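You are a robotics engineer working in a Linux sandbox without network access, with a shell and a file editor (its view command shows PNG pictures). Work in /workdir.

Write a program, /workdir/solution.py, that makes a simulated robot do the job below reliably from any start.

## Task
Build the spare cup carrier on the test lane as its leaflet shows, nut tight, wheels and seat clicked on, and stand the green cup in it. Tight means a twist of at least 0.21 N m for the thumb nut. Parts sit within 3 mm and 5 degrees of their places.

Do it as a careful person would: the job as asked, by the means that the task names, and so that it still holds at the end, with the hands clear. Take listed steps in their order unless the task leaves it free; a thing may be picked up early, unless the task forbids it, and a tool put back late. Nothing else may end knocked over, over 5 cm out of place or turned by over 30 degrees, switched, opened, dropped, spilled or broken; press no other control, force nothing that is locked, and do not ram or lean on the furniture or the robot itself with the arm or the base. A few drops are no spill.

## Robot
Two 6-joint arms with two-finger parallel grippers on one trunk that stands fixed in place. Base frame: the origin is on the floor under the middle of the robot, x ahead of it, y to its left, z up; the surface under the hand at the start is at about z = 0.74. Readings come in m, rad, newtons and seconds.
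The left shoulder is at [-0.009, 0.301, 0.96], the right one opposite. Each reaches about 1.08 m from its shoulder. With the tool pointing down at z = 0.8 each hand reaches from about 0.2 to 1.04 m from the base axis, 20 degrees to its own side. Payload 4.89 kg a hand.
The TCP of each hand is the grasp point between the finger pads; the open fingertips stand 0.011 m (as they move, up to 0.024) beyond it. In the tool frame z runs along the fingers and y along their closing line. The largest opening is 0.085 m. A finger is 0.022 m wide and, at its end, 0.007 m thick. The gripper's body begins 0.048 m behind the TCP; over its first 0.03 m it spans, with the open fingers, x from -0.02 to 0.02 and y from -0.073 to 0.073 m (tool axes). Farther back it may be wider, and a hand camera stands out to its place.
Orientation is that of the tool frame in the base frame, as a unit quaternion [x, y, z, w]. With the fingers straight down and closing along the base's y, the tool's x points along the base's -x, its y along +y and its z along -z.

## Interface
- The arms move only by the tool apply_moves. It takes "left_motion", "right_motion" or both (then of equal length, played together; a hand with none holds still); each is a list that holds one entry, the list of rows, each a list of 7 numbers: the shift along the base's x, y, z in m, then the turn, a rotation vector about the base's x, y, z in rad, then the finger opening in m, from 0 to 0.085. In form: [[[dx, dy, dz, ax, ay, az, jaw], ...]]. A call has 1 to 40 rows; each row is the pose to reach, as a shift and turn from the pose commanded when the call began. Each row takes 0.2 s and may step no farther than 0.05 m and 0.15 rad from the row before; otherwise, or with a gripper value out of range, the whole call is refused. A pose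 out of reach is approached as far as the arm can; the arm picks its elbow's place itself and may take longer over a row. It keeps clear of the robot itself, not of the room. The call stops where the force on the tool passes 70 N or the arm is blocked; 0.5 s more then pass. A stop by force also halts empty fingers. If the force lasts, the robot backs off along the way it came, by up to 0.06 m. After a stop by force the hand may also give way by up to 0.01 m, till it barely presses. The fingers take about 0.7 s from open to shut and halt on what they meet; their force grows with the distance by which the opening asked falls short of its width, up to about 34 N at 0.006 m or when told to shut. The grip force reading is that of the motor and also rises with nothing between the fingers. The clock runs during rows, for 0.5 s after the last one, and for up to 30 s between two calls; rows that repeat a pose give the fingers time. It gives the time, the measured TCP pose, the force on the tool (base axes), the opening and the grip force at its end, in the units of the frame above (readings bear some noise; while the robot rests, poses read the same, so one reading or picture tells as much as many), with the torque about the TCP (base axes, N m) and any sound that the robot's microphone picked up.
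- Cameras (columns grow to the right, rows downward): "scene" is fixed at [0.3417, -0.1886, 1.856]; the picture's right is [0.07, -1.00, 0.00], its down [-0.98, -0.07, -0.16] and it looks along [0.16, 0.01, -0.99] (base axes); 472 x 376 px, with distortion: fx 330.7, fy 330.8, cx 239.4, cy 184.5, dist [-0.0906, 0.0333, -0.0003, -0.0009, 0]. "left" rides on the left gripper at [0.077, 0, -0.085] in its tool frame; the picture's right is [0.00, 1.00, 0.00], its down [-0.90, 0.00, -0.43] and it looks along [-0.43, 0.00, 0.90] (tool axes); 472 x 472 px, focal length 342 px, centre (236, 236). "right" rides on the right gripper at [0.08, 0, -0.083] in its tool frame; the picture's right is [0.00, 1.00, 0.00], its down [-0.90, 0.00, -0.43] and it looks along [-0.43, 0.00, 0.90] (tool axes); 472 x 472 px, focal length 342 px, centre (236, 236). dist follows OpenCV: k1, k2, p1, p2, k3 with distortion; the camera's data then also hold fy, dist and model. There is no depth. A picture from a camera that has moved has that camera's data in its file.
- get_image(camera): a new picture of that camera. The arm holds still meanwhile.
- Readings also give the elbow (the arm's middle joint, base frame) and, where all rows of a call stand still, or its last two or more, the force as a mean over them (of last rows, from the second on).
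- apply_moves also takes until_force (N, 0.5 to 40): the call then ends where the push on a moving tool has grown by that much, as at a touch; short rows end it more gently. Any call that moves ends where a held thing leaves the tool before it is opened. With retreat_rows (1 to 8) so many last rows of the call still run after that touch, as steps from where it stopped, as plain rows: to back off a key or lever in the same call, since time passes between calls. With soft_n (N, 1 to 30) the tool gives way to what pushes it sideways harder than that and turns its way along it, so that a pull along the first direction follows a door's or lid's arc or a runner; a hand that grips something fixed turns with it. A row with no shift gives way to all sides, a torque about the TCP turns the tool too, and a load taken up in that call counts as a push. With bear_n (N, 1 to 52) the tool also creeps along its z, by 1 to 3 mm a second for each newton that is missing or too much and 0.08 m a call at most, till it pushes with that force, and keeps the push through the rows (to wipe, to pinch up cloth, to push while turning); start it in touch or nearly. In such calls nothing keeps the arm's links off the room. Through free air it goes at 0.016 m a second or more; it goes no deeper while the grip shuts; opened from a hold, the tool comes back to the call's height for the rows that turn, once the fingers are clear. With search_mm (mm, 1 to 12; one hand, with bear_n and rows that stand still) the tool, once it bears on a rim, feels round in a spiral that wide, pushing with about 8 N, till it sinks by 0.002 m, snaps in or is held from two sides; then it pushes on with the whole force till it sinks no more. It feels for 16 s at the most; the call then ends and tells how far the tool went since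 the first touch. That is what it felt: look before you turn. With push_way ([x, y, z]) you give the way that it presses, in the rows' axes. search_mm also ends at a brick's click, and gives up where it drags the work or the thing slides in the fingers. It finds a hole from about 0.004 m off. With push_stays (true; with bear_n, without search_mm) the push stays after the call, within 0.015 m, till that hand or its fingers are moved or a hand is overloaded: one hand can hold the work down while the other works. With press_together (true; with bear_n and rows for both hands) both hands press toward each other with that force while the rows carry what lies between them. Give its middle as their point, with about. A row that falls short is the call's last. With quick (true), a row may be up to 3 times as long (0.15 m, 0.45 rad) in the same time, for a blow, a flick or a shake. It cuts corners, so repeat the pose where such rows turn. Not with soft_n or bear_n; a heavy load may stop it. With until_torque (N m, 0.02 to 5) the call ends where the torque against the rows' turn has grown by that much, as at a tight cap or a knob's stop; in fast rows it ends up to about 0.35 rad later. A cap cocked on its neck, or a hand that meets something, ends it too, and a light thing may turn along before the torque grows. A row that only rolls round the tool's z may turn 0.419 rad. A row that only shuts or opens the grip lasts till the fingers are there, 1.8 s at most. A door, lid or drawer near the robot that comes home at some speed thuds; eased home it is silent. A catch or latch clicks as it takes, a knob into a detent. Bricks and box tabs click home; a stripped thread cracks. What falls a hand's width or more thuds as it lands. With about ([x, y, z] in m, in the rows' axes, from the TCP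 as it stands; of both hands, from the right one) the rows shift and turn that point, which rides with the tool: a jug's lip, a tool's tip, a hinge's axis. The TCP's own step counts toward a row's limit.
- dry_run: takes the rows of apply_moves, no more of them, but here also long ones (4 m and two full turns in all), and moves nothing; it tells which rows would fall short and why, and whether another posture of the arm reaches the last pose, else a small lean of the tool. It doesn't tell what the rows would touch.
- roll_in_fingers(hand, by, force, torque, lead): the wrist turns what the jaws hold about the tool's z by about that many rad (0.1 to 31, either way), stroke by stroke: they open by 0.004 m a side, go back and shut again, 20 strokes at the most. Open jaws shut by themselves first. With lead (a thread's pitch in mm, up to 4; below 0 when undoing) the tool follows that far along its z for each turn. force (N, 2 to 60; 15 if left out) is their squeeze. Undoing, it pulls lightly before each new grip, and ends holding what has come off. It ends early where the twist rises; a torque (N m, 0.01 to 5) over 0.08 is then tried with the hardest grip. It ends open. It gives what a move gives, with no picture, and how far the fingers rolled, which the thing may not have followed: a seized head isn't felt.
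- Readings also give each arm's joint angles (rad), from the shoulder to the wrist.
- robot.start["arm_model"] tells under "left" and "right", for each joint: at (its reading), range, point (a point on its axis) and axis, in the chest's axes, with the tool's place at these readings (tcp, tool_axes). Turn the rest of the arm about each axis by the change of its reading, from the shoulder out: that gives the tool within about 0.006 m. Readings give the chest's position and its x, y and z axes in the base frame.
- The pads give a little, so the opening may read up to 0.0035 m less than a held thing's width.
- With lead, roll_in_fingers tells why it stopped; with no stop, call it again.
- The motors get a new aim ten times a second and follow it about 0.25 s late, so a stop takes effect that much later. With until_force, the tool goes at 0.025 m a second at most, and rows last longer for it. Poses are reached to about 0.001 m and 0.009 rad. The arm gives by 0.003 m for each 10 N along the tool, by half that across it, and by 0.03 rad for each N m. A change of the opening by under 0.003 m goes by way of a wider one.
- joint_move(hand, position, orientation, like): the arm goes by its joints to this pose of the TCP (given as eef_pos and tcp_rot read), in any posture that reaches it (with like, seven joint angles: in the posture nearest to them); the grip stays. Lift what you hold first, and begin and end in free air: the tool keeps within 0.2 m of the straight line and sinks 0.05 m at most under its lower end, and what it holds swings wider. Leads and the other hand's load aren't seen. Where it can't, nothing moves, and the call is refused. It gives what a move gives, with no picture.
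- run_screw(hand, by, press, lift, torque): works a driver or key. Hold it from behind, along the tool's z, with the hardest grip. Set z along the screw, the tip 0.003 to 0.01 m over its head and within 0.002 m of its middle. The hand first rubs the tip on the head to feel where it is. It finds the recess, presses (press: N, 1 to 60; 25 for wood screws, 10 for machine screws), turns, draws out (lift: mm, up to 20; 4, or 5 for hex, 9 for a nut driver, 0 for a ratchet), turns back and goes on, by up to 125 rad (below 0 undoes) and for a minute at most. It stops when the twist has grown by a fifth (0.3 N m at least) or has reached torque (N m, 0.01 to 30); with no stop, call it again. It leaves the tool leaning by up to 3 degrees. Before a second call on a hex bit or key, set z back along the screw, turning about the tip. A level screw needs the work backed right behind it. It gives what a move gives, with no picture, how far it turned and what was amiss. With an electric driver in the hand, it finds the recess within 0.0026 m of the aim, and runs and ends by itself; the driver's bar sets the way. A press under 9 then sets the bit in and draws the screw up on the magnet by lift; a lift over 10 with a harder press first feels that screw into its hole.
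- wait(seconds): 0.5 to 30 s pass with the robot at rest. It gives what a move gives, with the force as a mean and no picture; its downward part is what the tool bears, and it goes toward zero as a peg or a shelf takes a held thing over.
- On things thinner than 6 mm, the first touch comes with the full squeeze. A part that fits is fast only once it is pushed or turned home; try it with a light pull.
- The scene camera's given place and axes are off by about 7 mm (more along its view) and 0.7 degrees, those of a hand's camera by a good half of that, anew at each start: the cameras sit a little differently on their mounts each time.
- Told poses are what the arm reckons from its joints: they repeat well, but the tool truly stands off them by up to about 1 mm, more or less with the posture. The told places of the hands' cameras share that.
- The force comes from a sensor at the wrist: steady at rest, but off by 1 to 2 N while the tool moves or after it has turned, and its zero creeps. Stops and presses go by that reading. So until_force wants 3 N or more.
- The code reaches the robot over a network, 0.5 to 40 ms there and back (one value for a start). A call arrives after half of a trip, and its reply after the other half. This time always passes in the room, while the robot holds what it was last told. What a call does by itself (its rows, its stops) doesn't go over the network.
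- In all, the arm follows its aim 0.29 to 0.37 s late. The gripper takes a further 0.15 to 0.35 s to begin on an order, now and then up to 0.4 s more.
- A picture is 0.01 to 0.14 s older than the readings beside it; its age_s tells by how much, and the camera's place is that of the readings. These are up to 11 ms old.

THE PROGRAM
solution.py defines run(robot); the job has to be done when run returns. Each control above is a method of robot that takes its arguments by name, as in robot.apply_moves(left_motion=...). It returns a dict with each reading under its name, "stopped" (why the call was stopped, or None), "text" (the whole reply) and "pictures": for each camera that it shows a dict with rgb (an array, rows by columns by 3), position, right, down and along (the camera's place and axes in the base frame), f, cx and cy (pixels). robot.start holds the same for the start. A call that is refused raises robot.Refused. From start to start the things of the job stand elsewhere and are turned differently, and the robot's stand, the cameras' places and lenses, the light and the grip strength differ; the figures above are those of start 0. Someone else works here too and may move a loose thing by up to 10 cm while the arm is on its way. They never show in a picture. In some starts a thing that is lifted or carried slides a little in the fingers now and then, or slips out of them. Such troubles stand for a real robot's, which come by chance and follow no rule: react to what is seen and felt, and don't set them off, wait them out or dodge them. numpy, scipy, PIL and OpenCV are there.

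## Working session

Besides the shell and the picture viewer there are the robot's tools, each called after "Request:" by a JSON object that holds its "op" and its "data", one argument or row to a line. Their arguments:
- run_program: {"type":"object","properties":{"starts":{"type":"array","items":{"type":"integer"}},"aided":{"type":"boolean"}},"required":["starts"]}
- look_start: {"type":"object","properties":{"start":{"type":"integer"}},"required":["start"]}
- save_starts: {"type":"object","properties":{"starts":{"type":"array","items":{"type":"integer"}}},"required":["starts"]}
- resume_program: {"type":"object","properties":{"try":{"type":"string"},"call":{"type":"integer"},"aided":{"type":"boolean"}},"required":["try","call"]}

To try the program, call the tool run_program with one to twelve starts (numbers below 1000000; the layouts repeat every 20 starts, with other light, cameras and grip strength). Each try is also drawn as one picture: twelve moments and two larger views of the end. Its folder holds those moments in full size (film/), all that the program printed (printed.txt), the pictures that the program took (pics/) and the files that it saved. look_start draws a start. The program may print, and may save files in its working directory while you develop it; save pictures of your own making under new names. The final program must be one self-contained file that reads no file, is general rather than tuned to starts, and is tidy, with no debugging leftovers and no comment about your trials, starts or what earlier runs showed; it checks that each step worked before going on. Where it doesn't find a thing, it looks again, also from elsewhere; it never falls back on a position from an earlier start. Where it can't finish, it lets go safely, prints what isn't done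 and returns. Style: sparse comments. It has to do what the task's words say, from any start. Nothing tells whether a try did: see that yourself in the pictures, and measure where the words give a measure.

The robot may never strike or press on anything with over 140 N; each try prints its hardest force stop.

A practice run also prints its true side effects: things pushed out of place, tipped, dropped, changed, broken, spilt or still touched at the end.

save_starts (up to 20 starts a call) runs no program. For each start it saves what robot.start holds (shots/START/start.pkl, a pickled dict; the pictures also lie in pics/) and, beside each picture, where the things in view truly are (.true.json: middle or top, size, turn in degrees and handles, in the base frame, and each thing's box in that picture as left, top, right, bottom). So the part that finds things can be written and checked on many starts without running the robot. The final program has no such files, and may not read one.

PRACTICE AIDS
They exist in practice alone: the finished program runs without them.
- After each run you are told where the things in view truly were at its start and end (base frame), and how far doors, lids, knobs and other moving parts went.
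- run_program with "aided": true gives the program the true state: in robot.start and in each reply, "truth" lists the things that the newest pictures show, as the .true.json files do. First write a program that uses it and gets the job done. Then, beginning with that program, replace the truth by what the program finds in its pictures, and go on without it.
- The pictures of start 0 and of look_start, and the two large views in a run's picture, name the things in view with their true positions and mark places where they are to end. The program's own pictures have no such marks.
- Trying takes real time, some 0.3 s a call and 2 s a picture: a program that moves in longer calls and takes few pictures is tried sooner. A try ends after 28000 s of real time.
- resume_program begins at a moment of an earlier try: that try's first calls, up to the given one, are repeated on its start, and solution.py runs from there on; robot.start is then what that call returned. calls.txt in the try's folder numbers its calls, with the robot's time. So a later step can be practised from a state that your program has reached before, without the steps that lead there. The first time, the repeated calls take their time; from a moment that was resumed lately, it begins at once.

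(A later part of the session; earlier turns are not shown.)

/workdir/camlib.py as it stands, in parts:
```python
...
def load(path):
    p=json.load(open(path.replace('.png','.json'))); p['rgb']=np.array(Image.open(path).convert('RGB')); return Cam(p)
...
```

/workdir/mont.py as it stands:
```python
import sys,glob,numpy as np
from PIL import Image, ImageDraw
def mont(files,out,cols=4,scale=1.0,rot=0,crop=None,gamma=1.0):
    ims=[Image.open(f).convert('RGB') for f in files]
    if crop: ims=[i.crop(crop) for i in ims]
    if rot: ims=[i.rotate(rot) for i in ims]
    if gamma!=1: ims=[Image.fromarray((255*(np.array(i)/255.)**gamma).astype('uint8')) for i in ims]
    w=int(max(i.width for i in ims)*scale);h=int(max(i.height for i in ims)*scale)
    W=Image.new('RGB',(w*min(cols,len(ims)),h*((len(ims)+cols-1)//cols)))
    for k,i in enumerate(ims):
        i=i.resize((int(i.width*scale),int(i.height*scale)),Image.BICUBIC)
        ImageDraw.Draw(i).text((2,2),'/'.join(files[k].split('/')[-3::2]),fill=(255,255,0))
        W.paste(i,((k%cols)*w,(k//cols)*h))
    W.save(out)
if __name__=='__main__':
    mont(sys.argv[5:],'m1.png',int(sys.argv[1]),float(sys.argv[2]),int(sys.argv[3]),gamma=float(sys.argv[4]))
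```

View /workdir/m2.png

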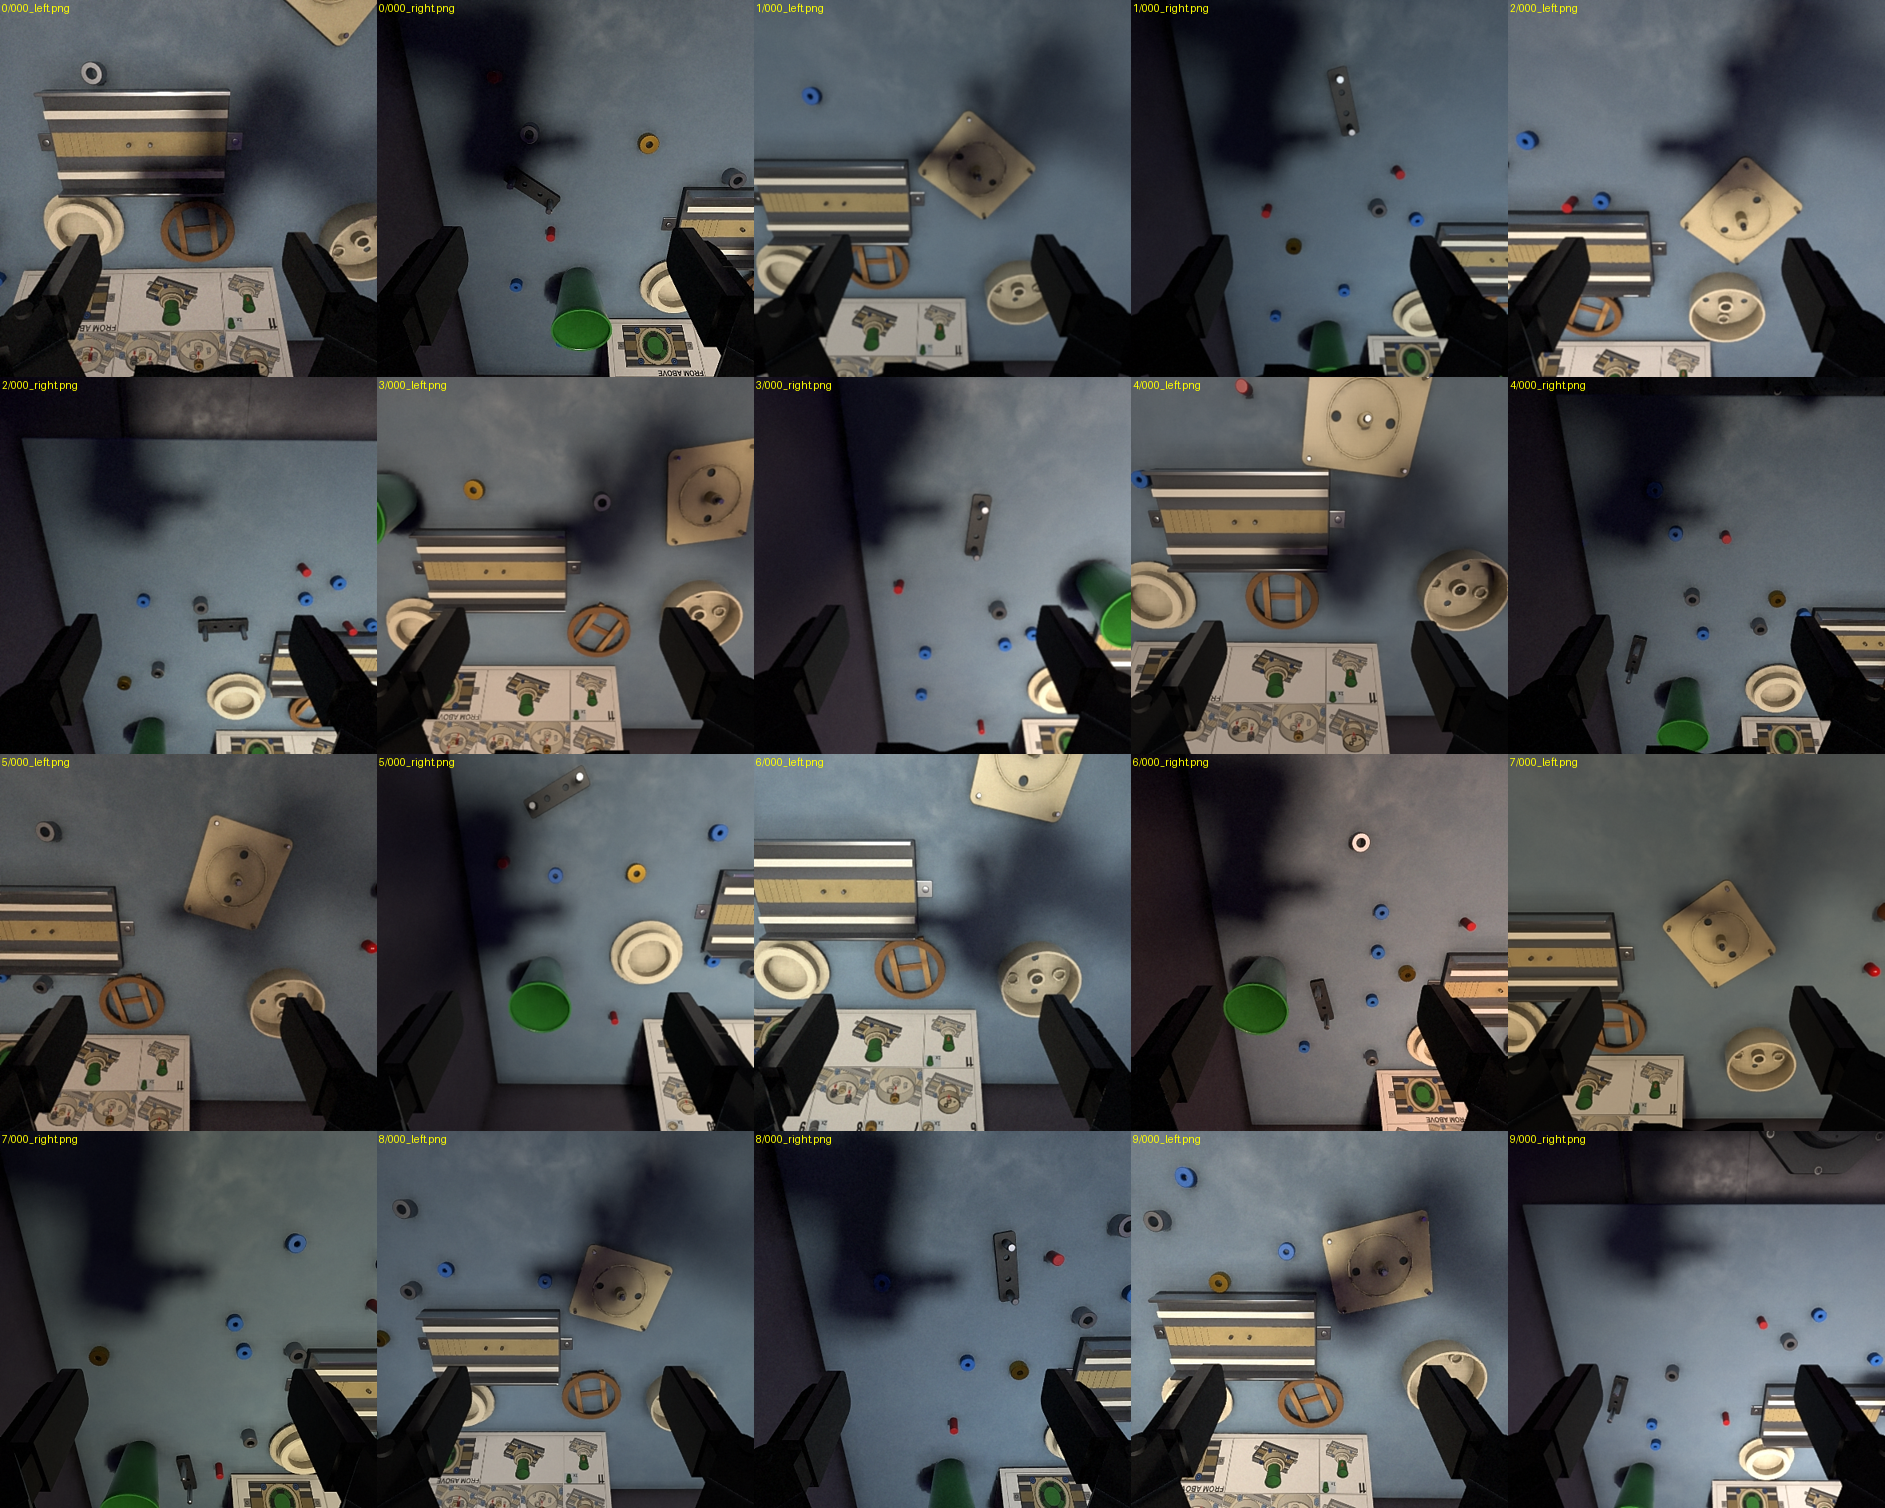

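View /workdir/m1.png

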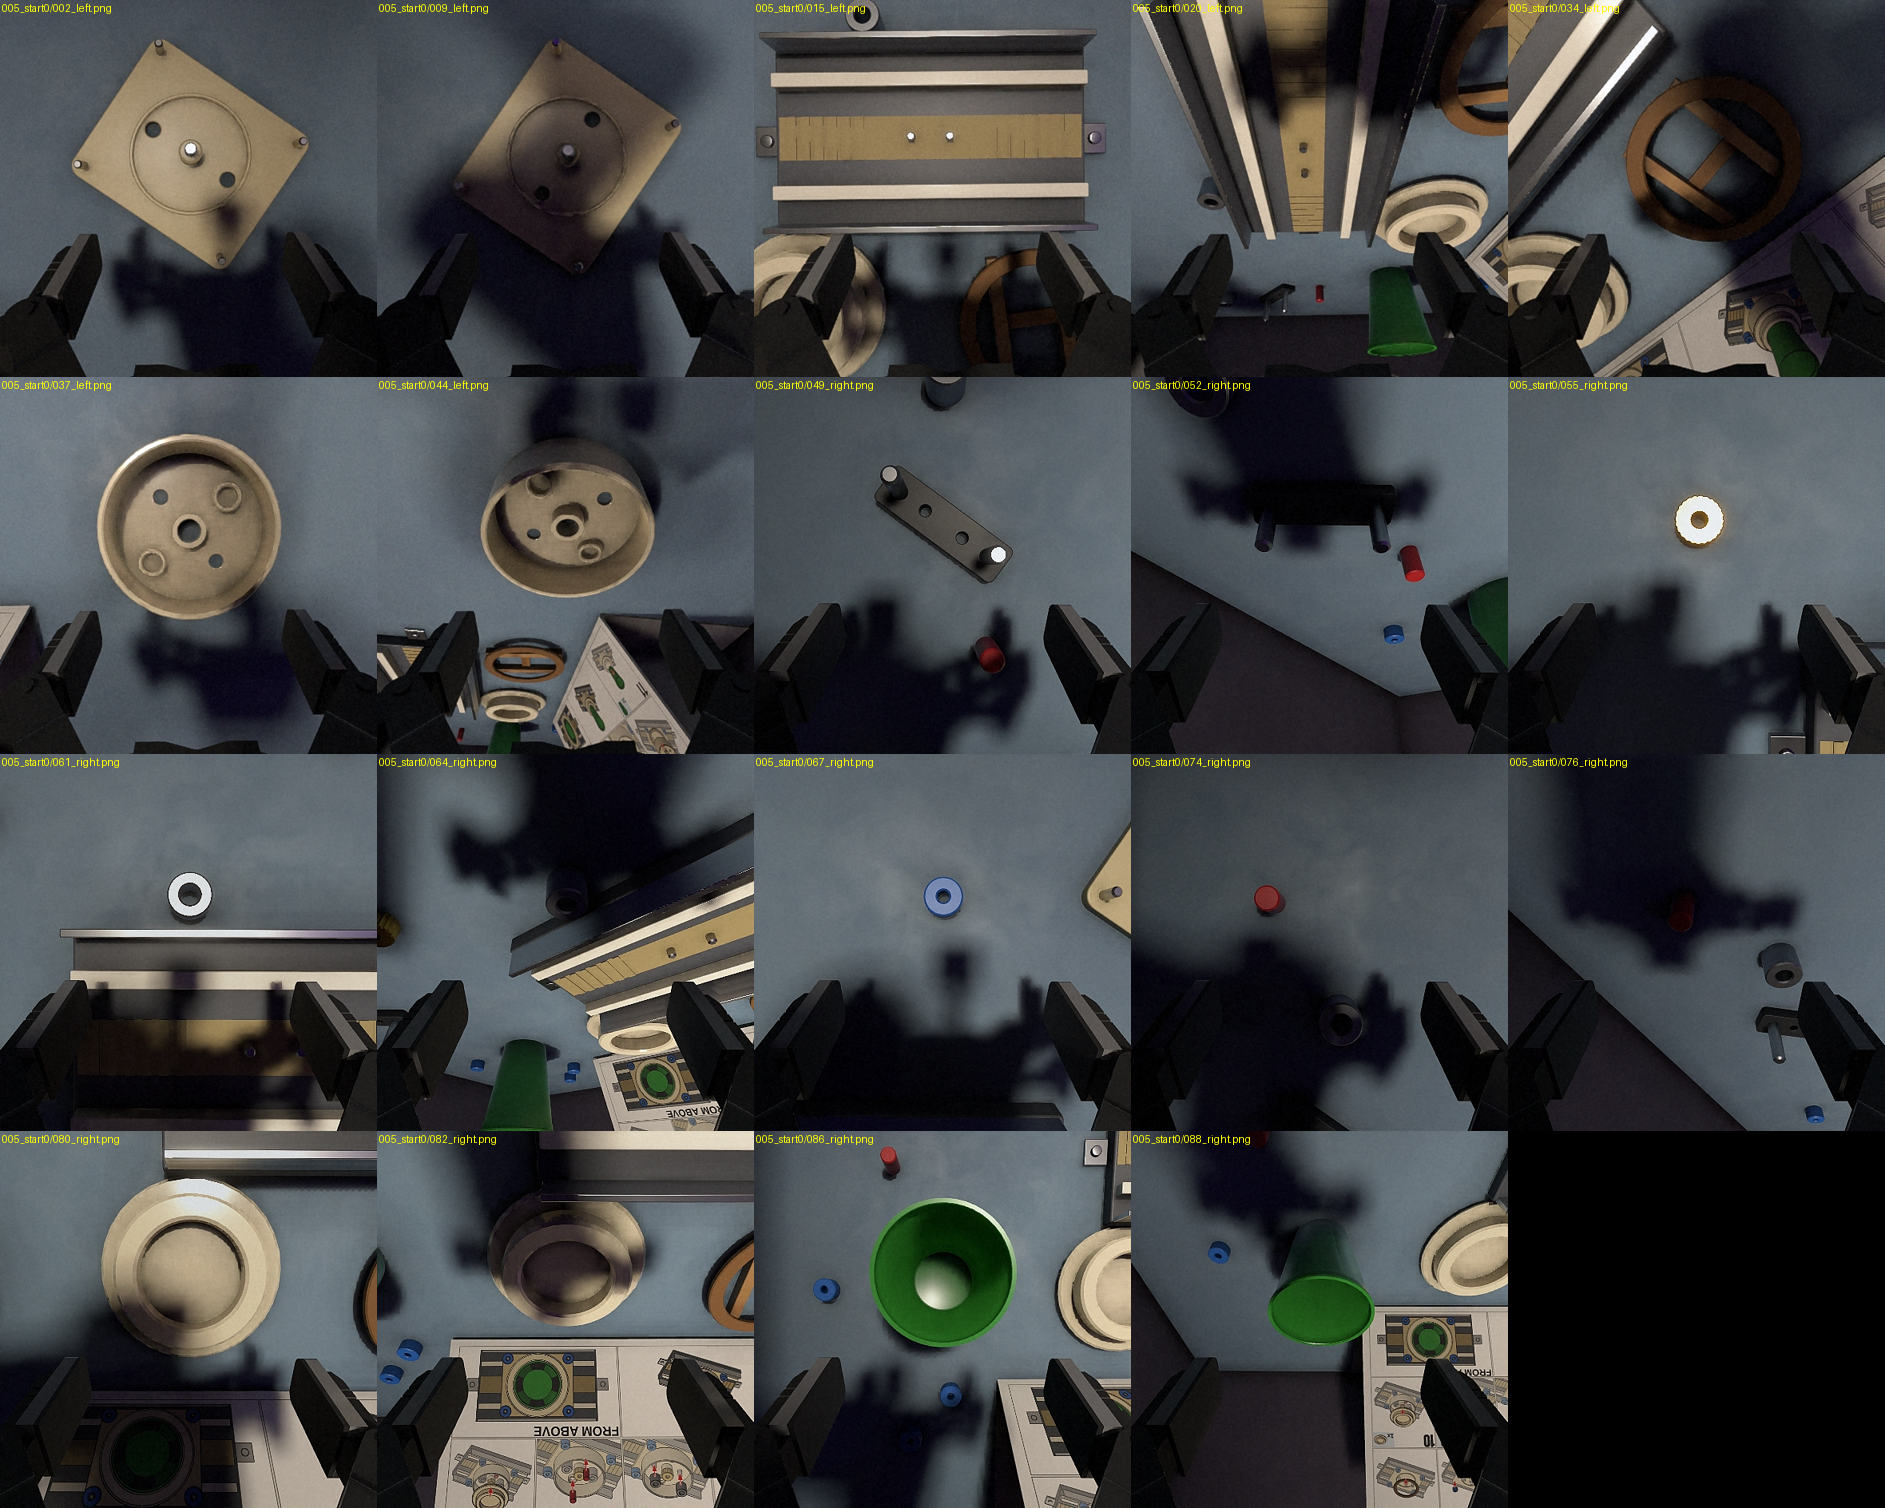

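```bash
cd /workdir; time python3 meas.py | tail -14; python3 - <<'E'
import pickle,numpy as np
for i in range(0,20,3):
    s=pickle.load(open(f'shots/{i}/start.pkl','rb'))
    print(i,s['chest position'],s['arm_model']['left']['point'][0],s['arm_model']['right']['point'][0],[ (k,v) for k,v in s['pictures']['right'].items() if k in('f','cx','cy','dist','fy')])
    from scipy.spatial.transform import Rotation as R
    for h in('left','right'):
        r=R.from_quat(s[h+'_tcp_rot']).as_matrix(); p=s['pictures'][h]
        print('   ',h,((p['position']-s[h+'_eef_pos'])@r*1000).round(1),(p['along']@r).round(3),(p['right']@r).round(3))
E
cat runs/008_start0/printed.txt | tail -32 | cut -c1-260
```

```text
14 0.32419683039188385
left 0=-1.72 1=0.13 2=-7.85 3=-1.83 4=2.06 5=8.61
right 0=-0.07 1=9.15 2=5.85 3=5.29 4=-1.87 5=-8.03
sled p0=383.54 p1=128.38 p2=-124.45 t=6.40 hx=69.44 hy=59.46 h=33.02 hr=5.62 ro=44.07 ri=42.81 rt=6.33 pr=7.90 pz=27.28 sr=3.07 px=60.08 py=50.10 cr=2.84 cz=18.69
lane p0=582.25 p1=-89.72 p2=90.01 L=112.44 W=67.22 t=14.55 ry=40.03 rw=5.00 rz=23.54 wi=62.84 wz=35.26 bw=16.13 bl=112.30 bz=14.37 p=14.05 pr=2.67 pz=19.85 tx=121.65 tw=11.17 tz=3.89
drum p0=740.32 p1=244.97 p2=-139.26 ro=60.63 ri=56.68 t=3.93 h=32.99 hr=5.73 uo=12.50 ui=8.50 uz=17.19 s_=38.60 so=10.21 si=8.49 sz=8.90
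seal p0=723.09 p1=-12.21 p2=0.00 ri=44.87 ro=56.74
clamp p0=517.90 p1=-436.28 p2=53.97 t=9.49 h=13.88 hr=3.92 p=32.78 pr=4.90
nut p0=444.74 p1=-269.87 p2=-0.00 r=13.21 b=4.78
weight p0=495.99 p1=-137.35 p2=0.00 r=11.92 b=6.21
wheel p0=392.15 p1=-42.06 p2=0.00 r=10.59 b=3.81
slug p0=358.65 p1=-475.13 p2=0.00 r=6.90
seat p0=712.46 p1=-187.11 p2=-0.00 t=7.45 b=5.63 co=46.27 ci=35.57 cb=33.49 fz=11.77
cup p0=704.73 p1=-361.69 p2=-0.00 r=44.36 f=29.67 b=42.17
0 [-0.0001, -0.0002, 0.9599] [0.06, 0.42, 0.0] [0.06, -0.42, 0.0] [('f', 342.2), ('cx', 236.0), ('cy', 236.0)]
    left [ 76.7   0.4 -84. ] [-0.432  0.     0.902] [0.001 1.    0.   ]
    right [ 80.9  -0.6 -83.3] [-0.432  0.     0.902] [0.001 1.    0.   ]
3 [0.0001, -0.0001, 0.9602] [0.06, 0.42, 0.0] [0.06, -0.42, 0.0] [('f', 342.2), ('cx', 236.0), ('cy', 236.0)]
    left [ 77.   -0.6 -84. ] [-0.431  0.     0.902] [0. 1. 0.]
    right [ 75.6  -0.5 -85.4] [-0.431  0.001  0.902] [ 0.     1.    -0.001]
6 [-0.0001, -0.0001, 0.96] [0.06, 0.42, 0.0] [0.06, -0.42, 0.0] [('f', 342.2), ('cx', 236.0), ('cy', 236.0)]
    left [ 76.7   0.6 -84.1] [-0.43  -0.002  0.903] [0.001 1.    0.003]
    right [ 77.9  -1.  -85.3] [-0.431 -0.     0.903] [0.001 1.    0.001]
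9 [-0.0, -0.0002, 0.9599] [0.06, 0.42, 0.0] [0.06, -0.42, 0.0] [('f', 342.2), ('cx', 236.0), ('cy', 236.0)]
    left [ 77.2   0.2 -84.1] [-0.43  -0.     0.903] [-0.001  1.    -0.   ]
    right [ 76.3  -1.1 -85.4] [-0.431  0.002  0.902] [ 0.003  1.    -0.001]
12 [-0.0001, 0.0, 0.9598] [0.06, 0.42, 0.0] [0.06, -0.42, 0.0] [('f', 342.2), ('cx', 236.0), ('cy', 236.0)]
    left [ 77.    0.2 -84.1] [-0.43  -0.001  0.903] [0.    1.    0.002]
    right [ 78.   -0.1 -85.1] [-0.43  -0.001  0.903] [0.    1.    0.001]
15 [0.0, -0.0, 0.9599] [0.06, 0.42, 0.0] [0.06, -0.42, 0.0] [('f', 342.2), ('cx', 236.0), ('cy', 236.0)]
    left [ 76.6  -0.1 -84. ] [-0.429 -0.001  0.903] [0.    1.    0.001]
    right [ 77.1   1.1 -85. ] [-0.428 -0.     0.904] [0. 1. 0.]
18 [0.0001, -0.0, 0.96] [0.06, 0.42, 0.0] [0.06, -0.42, 0.0] [('f', 342.2), ('cx', 236.0), ('cy', 236.0)]
    left [ 77.4  -0.5 -84. ] [-0.432 -0.     0.902] [-0.  1.  0.]
    right [ 76.   -0.4 -85.2] [-0.43  -0.001  0.903] [-0.001  1.     0.   ]
weight hover t 375.0 p [ 1.5 32.2 99.1] f [ 3.1 -1.7  1. ] tq [ 0.21  0.35 -0.05] w 0.0249 g 33.6 stop  ['hardest press of base, trunk or arm so far: 53 N', 'stops so far: 6']
weight touch (want 71.5) t 377.3 p [ 1.7 33.2 72.7] f [-0.1  0.3  0.3] tq [-0.01  0.01  0.  ] w 0.0249 g 34.2 stop stopped in row 8 (right hand): the force on the tool changed by as much as was asked; the  ['hardest press of base, trunk or arm so far: 53 N', '
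open t 378.5 p [ 1.7 33.1 72.8] f [-0.1  0.   0. ] tq [ 0.   -0.02  0.  ] w 0.0308 g 0.0 stop  ['hardest press of base, trunk or arm so far: 53 N', 'stops so far: 6']
   truth ballast weight [0.584, -0.057, 0.791] -37.0 0 [0.78, 0.802]
   truth sensor slug [0.595, -0.409, 0.753] 137.0 0 [0.74, 0.766]
   truth sensor slug [0.595, -0.409, 0.753] 137.0 0 [0.74, 0.766]
down t 386.7 p [  12.9 -319.4   35.9] f [-3.7  1.8 -1.3] tq [-0.26 -0.41  0.07] w 0.0308 g 0.0 stop  ['hardest press of base, trunk or arm so far: 53 N', 'stops so far: 6']
grip t 387.9 p [  12.9 -319.3   35.8] f [-3.4  2.  -1. ] tq [-0.28 -0.39  0.06] w 0.0141 g 34.0 stop  ['hardest press of base, trunk or arm so far: 53 N', 'stops so far: 6']
lift t 389.2 p [  12.5 -319.3  160. ] f [-3.2  1.7 -2.2] tq [-0.25 -0.36  0.06] w 0.0141 g 33.7 stop  ['hardest press of base, trunk or arm so far: 53 N', 'stops so far: 6']
slug hover t 393.4 p [-37.8   1.8  90.7] f [-3.6  1.6 -1.7] tq [-0.22 -0.43  0.05] w 0.0141 g 33.6 stop  ['hardest press of base, trunk or arm so far: 53 N', 'stops so far: 6']
slug touch (want 75.5) t 395.1 p [-37.2   0.8  76.1] f [0.3 0.  0.4] tq [0.02 0.01 0.01] w 0.0141 g 33.8 stop stopped in row 5 (right hand): the force on the tool changed by as much as was asked; the  ['hardest press of base, trunk or arm so far: 53 N', 'stops
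open t 396.3 p [-38.3   0.7  76.4] f [0.2 0.2 0.2] tq [-0.03  0.03  0.01] w 0.0196 g 0.0 stop  ['hardest press of base, trunk or arm so far: 53 N', 'stops so far: 6']
   truth sensor slug [0.544, -0.089, 0.793] 138.0 0 [0.78, 0.806]
   truth cup seat [0.712, -0.187, 0.754] 94.0 0 [0.74, 0.768]
   truth cup seat [0.712, -0.187, 0.754] 94.0 0 [0.74, 0.768]
down t 404.9 p [130.8 -56.5  37.8] f [0.5 0.2 0.5] tq [-0.02  0.07  0.01] w 0.0304 g 0.0 stop  ['hardest press of base, trunk or arm so far: 53 N', 'stops so far: 6']
grip t 406.3 p [130.7 -56.6  37.9] f [0.1 0.1 0.2] tq [0.02 0.01 0.01] w 0.0156 g 34.1 stop  ['hardest press of base, trunk or arm so far: 53 N', 'stops so far: 6']
lift t 407.6 p [130.3 -57.5 159.7] f [ 0.1  0.5 -1.5] tq [-0.03  0.    0.  ] w 0.0156 g 33.5 stop  ['hardest press of base, trunk or arm so far: 53 N', 'stops so far: 6']
seat hover t 410.8 p [  1.3  39.1 121.5] f [-0.1  0.1 -0.6] tq [0.01 0.   0.  ] w 0.0156 g 33.6 stop  ['hardest press of base, trunk or arm so far: 53 N', 'stops so far: 6']
seat touch (want 106.5) t 412.7 p [  0.   40.  106.3] f [ 0.1 -0.4  0.8] tq [ 0.   -0.09 -0.06] w 0.0156 g 33.5 stop stopped in row 5 (right hand): the force on the tool changed by as much as was asked; the  ['heard: snap', 'hardest press of base, trunk or arm
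open t 413.9 p [  0.   40.  106.3] f [0.2 0.1 0.3] tq [0.   0.01 0.  ] w 0.022 g 0.0 stop  ['hardest press of base, trunk or arm so far: 53 N', 'stops so far: 6']
   truth cup seat [0.583, -0.09, 0.823] 95.0 0 [0.809, 0.837]
seat touch t 419.5 p [  0.7   0.  102.4] f [ 0.3 -0.4  0.7] tq [ 0.09 -0.01  0.01] w 0.0 g 24.4 stop stopped in row 10 (right hand): the force on the tool changed by as much as was asked; the ['hardest press of base, trunk or arm so far: 53 N', 'stops so far: 
seat press t 421.2 p [  0.7   0.  102.3] f [-6.1 -3.8 25.6] tq [0.03 0.17 0.  ] w 0.0 g 24.4 stop  ['hardest press of base, trunk or arm so far: 53 N', 'stops so far: 6']
   truth cup seat [0.583, -0.09, 0.823] 95.0 0 [0.809, 0.837]
   truth cup seat [0.583, -0.09, 0.823] 95.0 0 [0.809, 0.837]
cup down t 427.2 p [ 118.8 -146.9  112. ] f [-0.4 -0.5  0. ] tq [ 0.07 -0.05  0.  ] w 0.0249 g 0.1 stop  ['hardest press of base, trunk or arm so far: 53 N', 'stops so far: 6']
cup grip t 428.6 p [ 119.  -148.   114.2] f [-0.2 -1.5  4.4] tq [-0.45 -0.01 -0.01] w 0.0061 g 32.4 stop  ['hardest press of base, trunk or arm so far: 53 N', 'stops so far: 6']
   truth test cup [0.7, -0.277, 0.794] 97.0 1 [0.739, 0.848]
cup up t 430.0 p [ 118. -147.  248.] f [-0.3  0.  -0.7] tq [ 0.01 -0.05 -0.01] w 0.0047 g 31.1 stop  ['hardest press of base, trunk or arm so far: 53 N', 'stops so far: 6']
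   truth test cup [0.699, -0.271, 0.924] 97.0 7 [0.865, 0.982]
   truth test cup [0.582, -0.082, 0.925] 97.0 7 [0.866, 0.984]
real	0m12.779s
user	0m20.475s
sys	0m0.444s
```

```bash
cd /workdir; python3 mont.py 4 1.0 0 0.5 runs/006_start0/pics/{005,011,017,023}_right.png $(ls runs/007_start0/pics/*_right.png | awk 'NR%3==0' | head -12); ls runs/007_start0/pics/*.png runs/008_start0/pics/*.png | wc -l
```

```text
51
```

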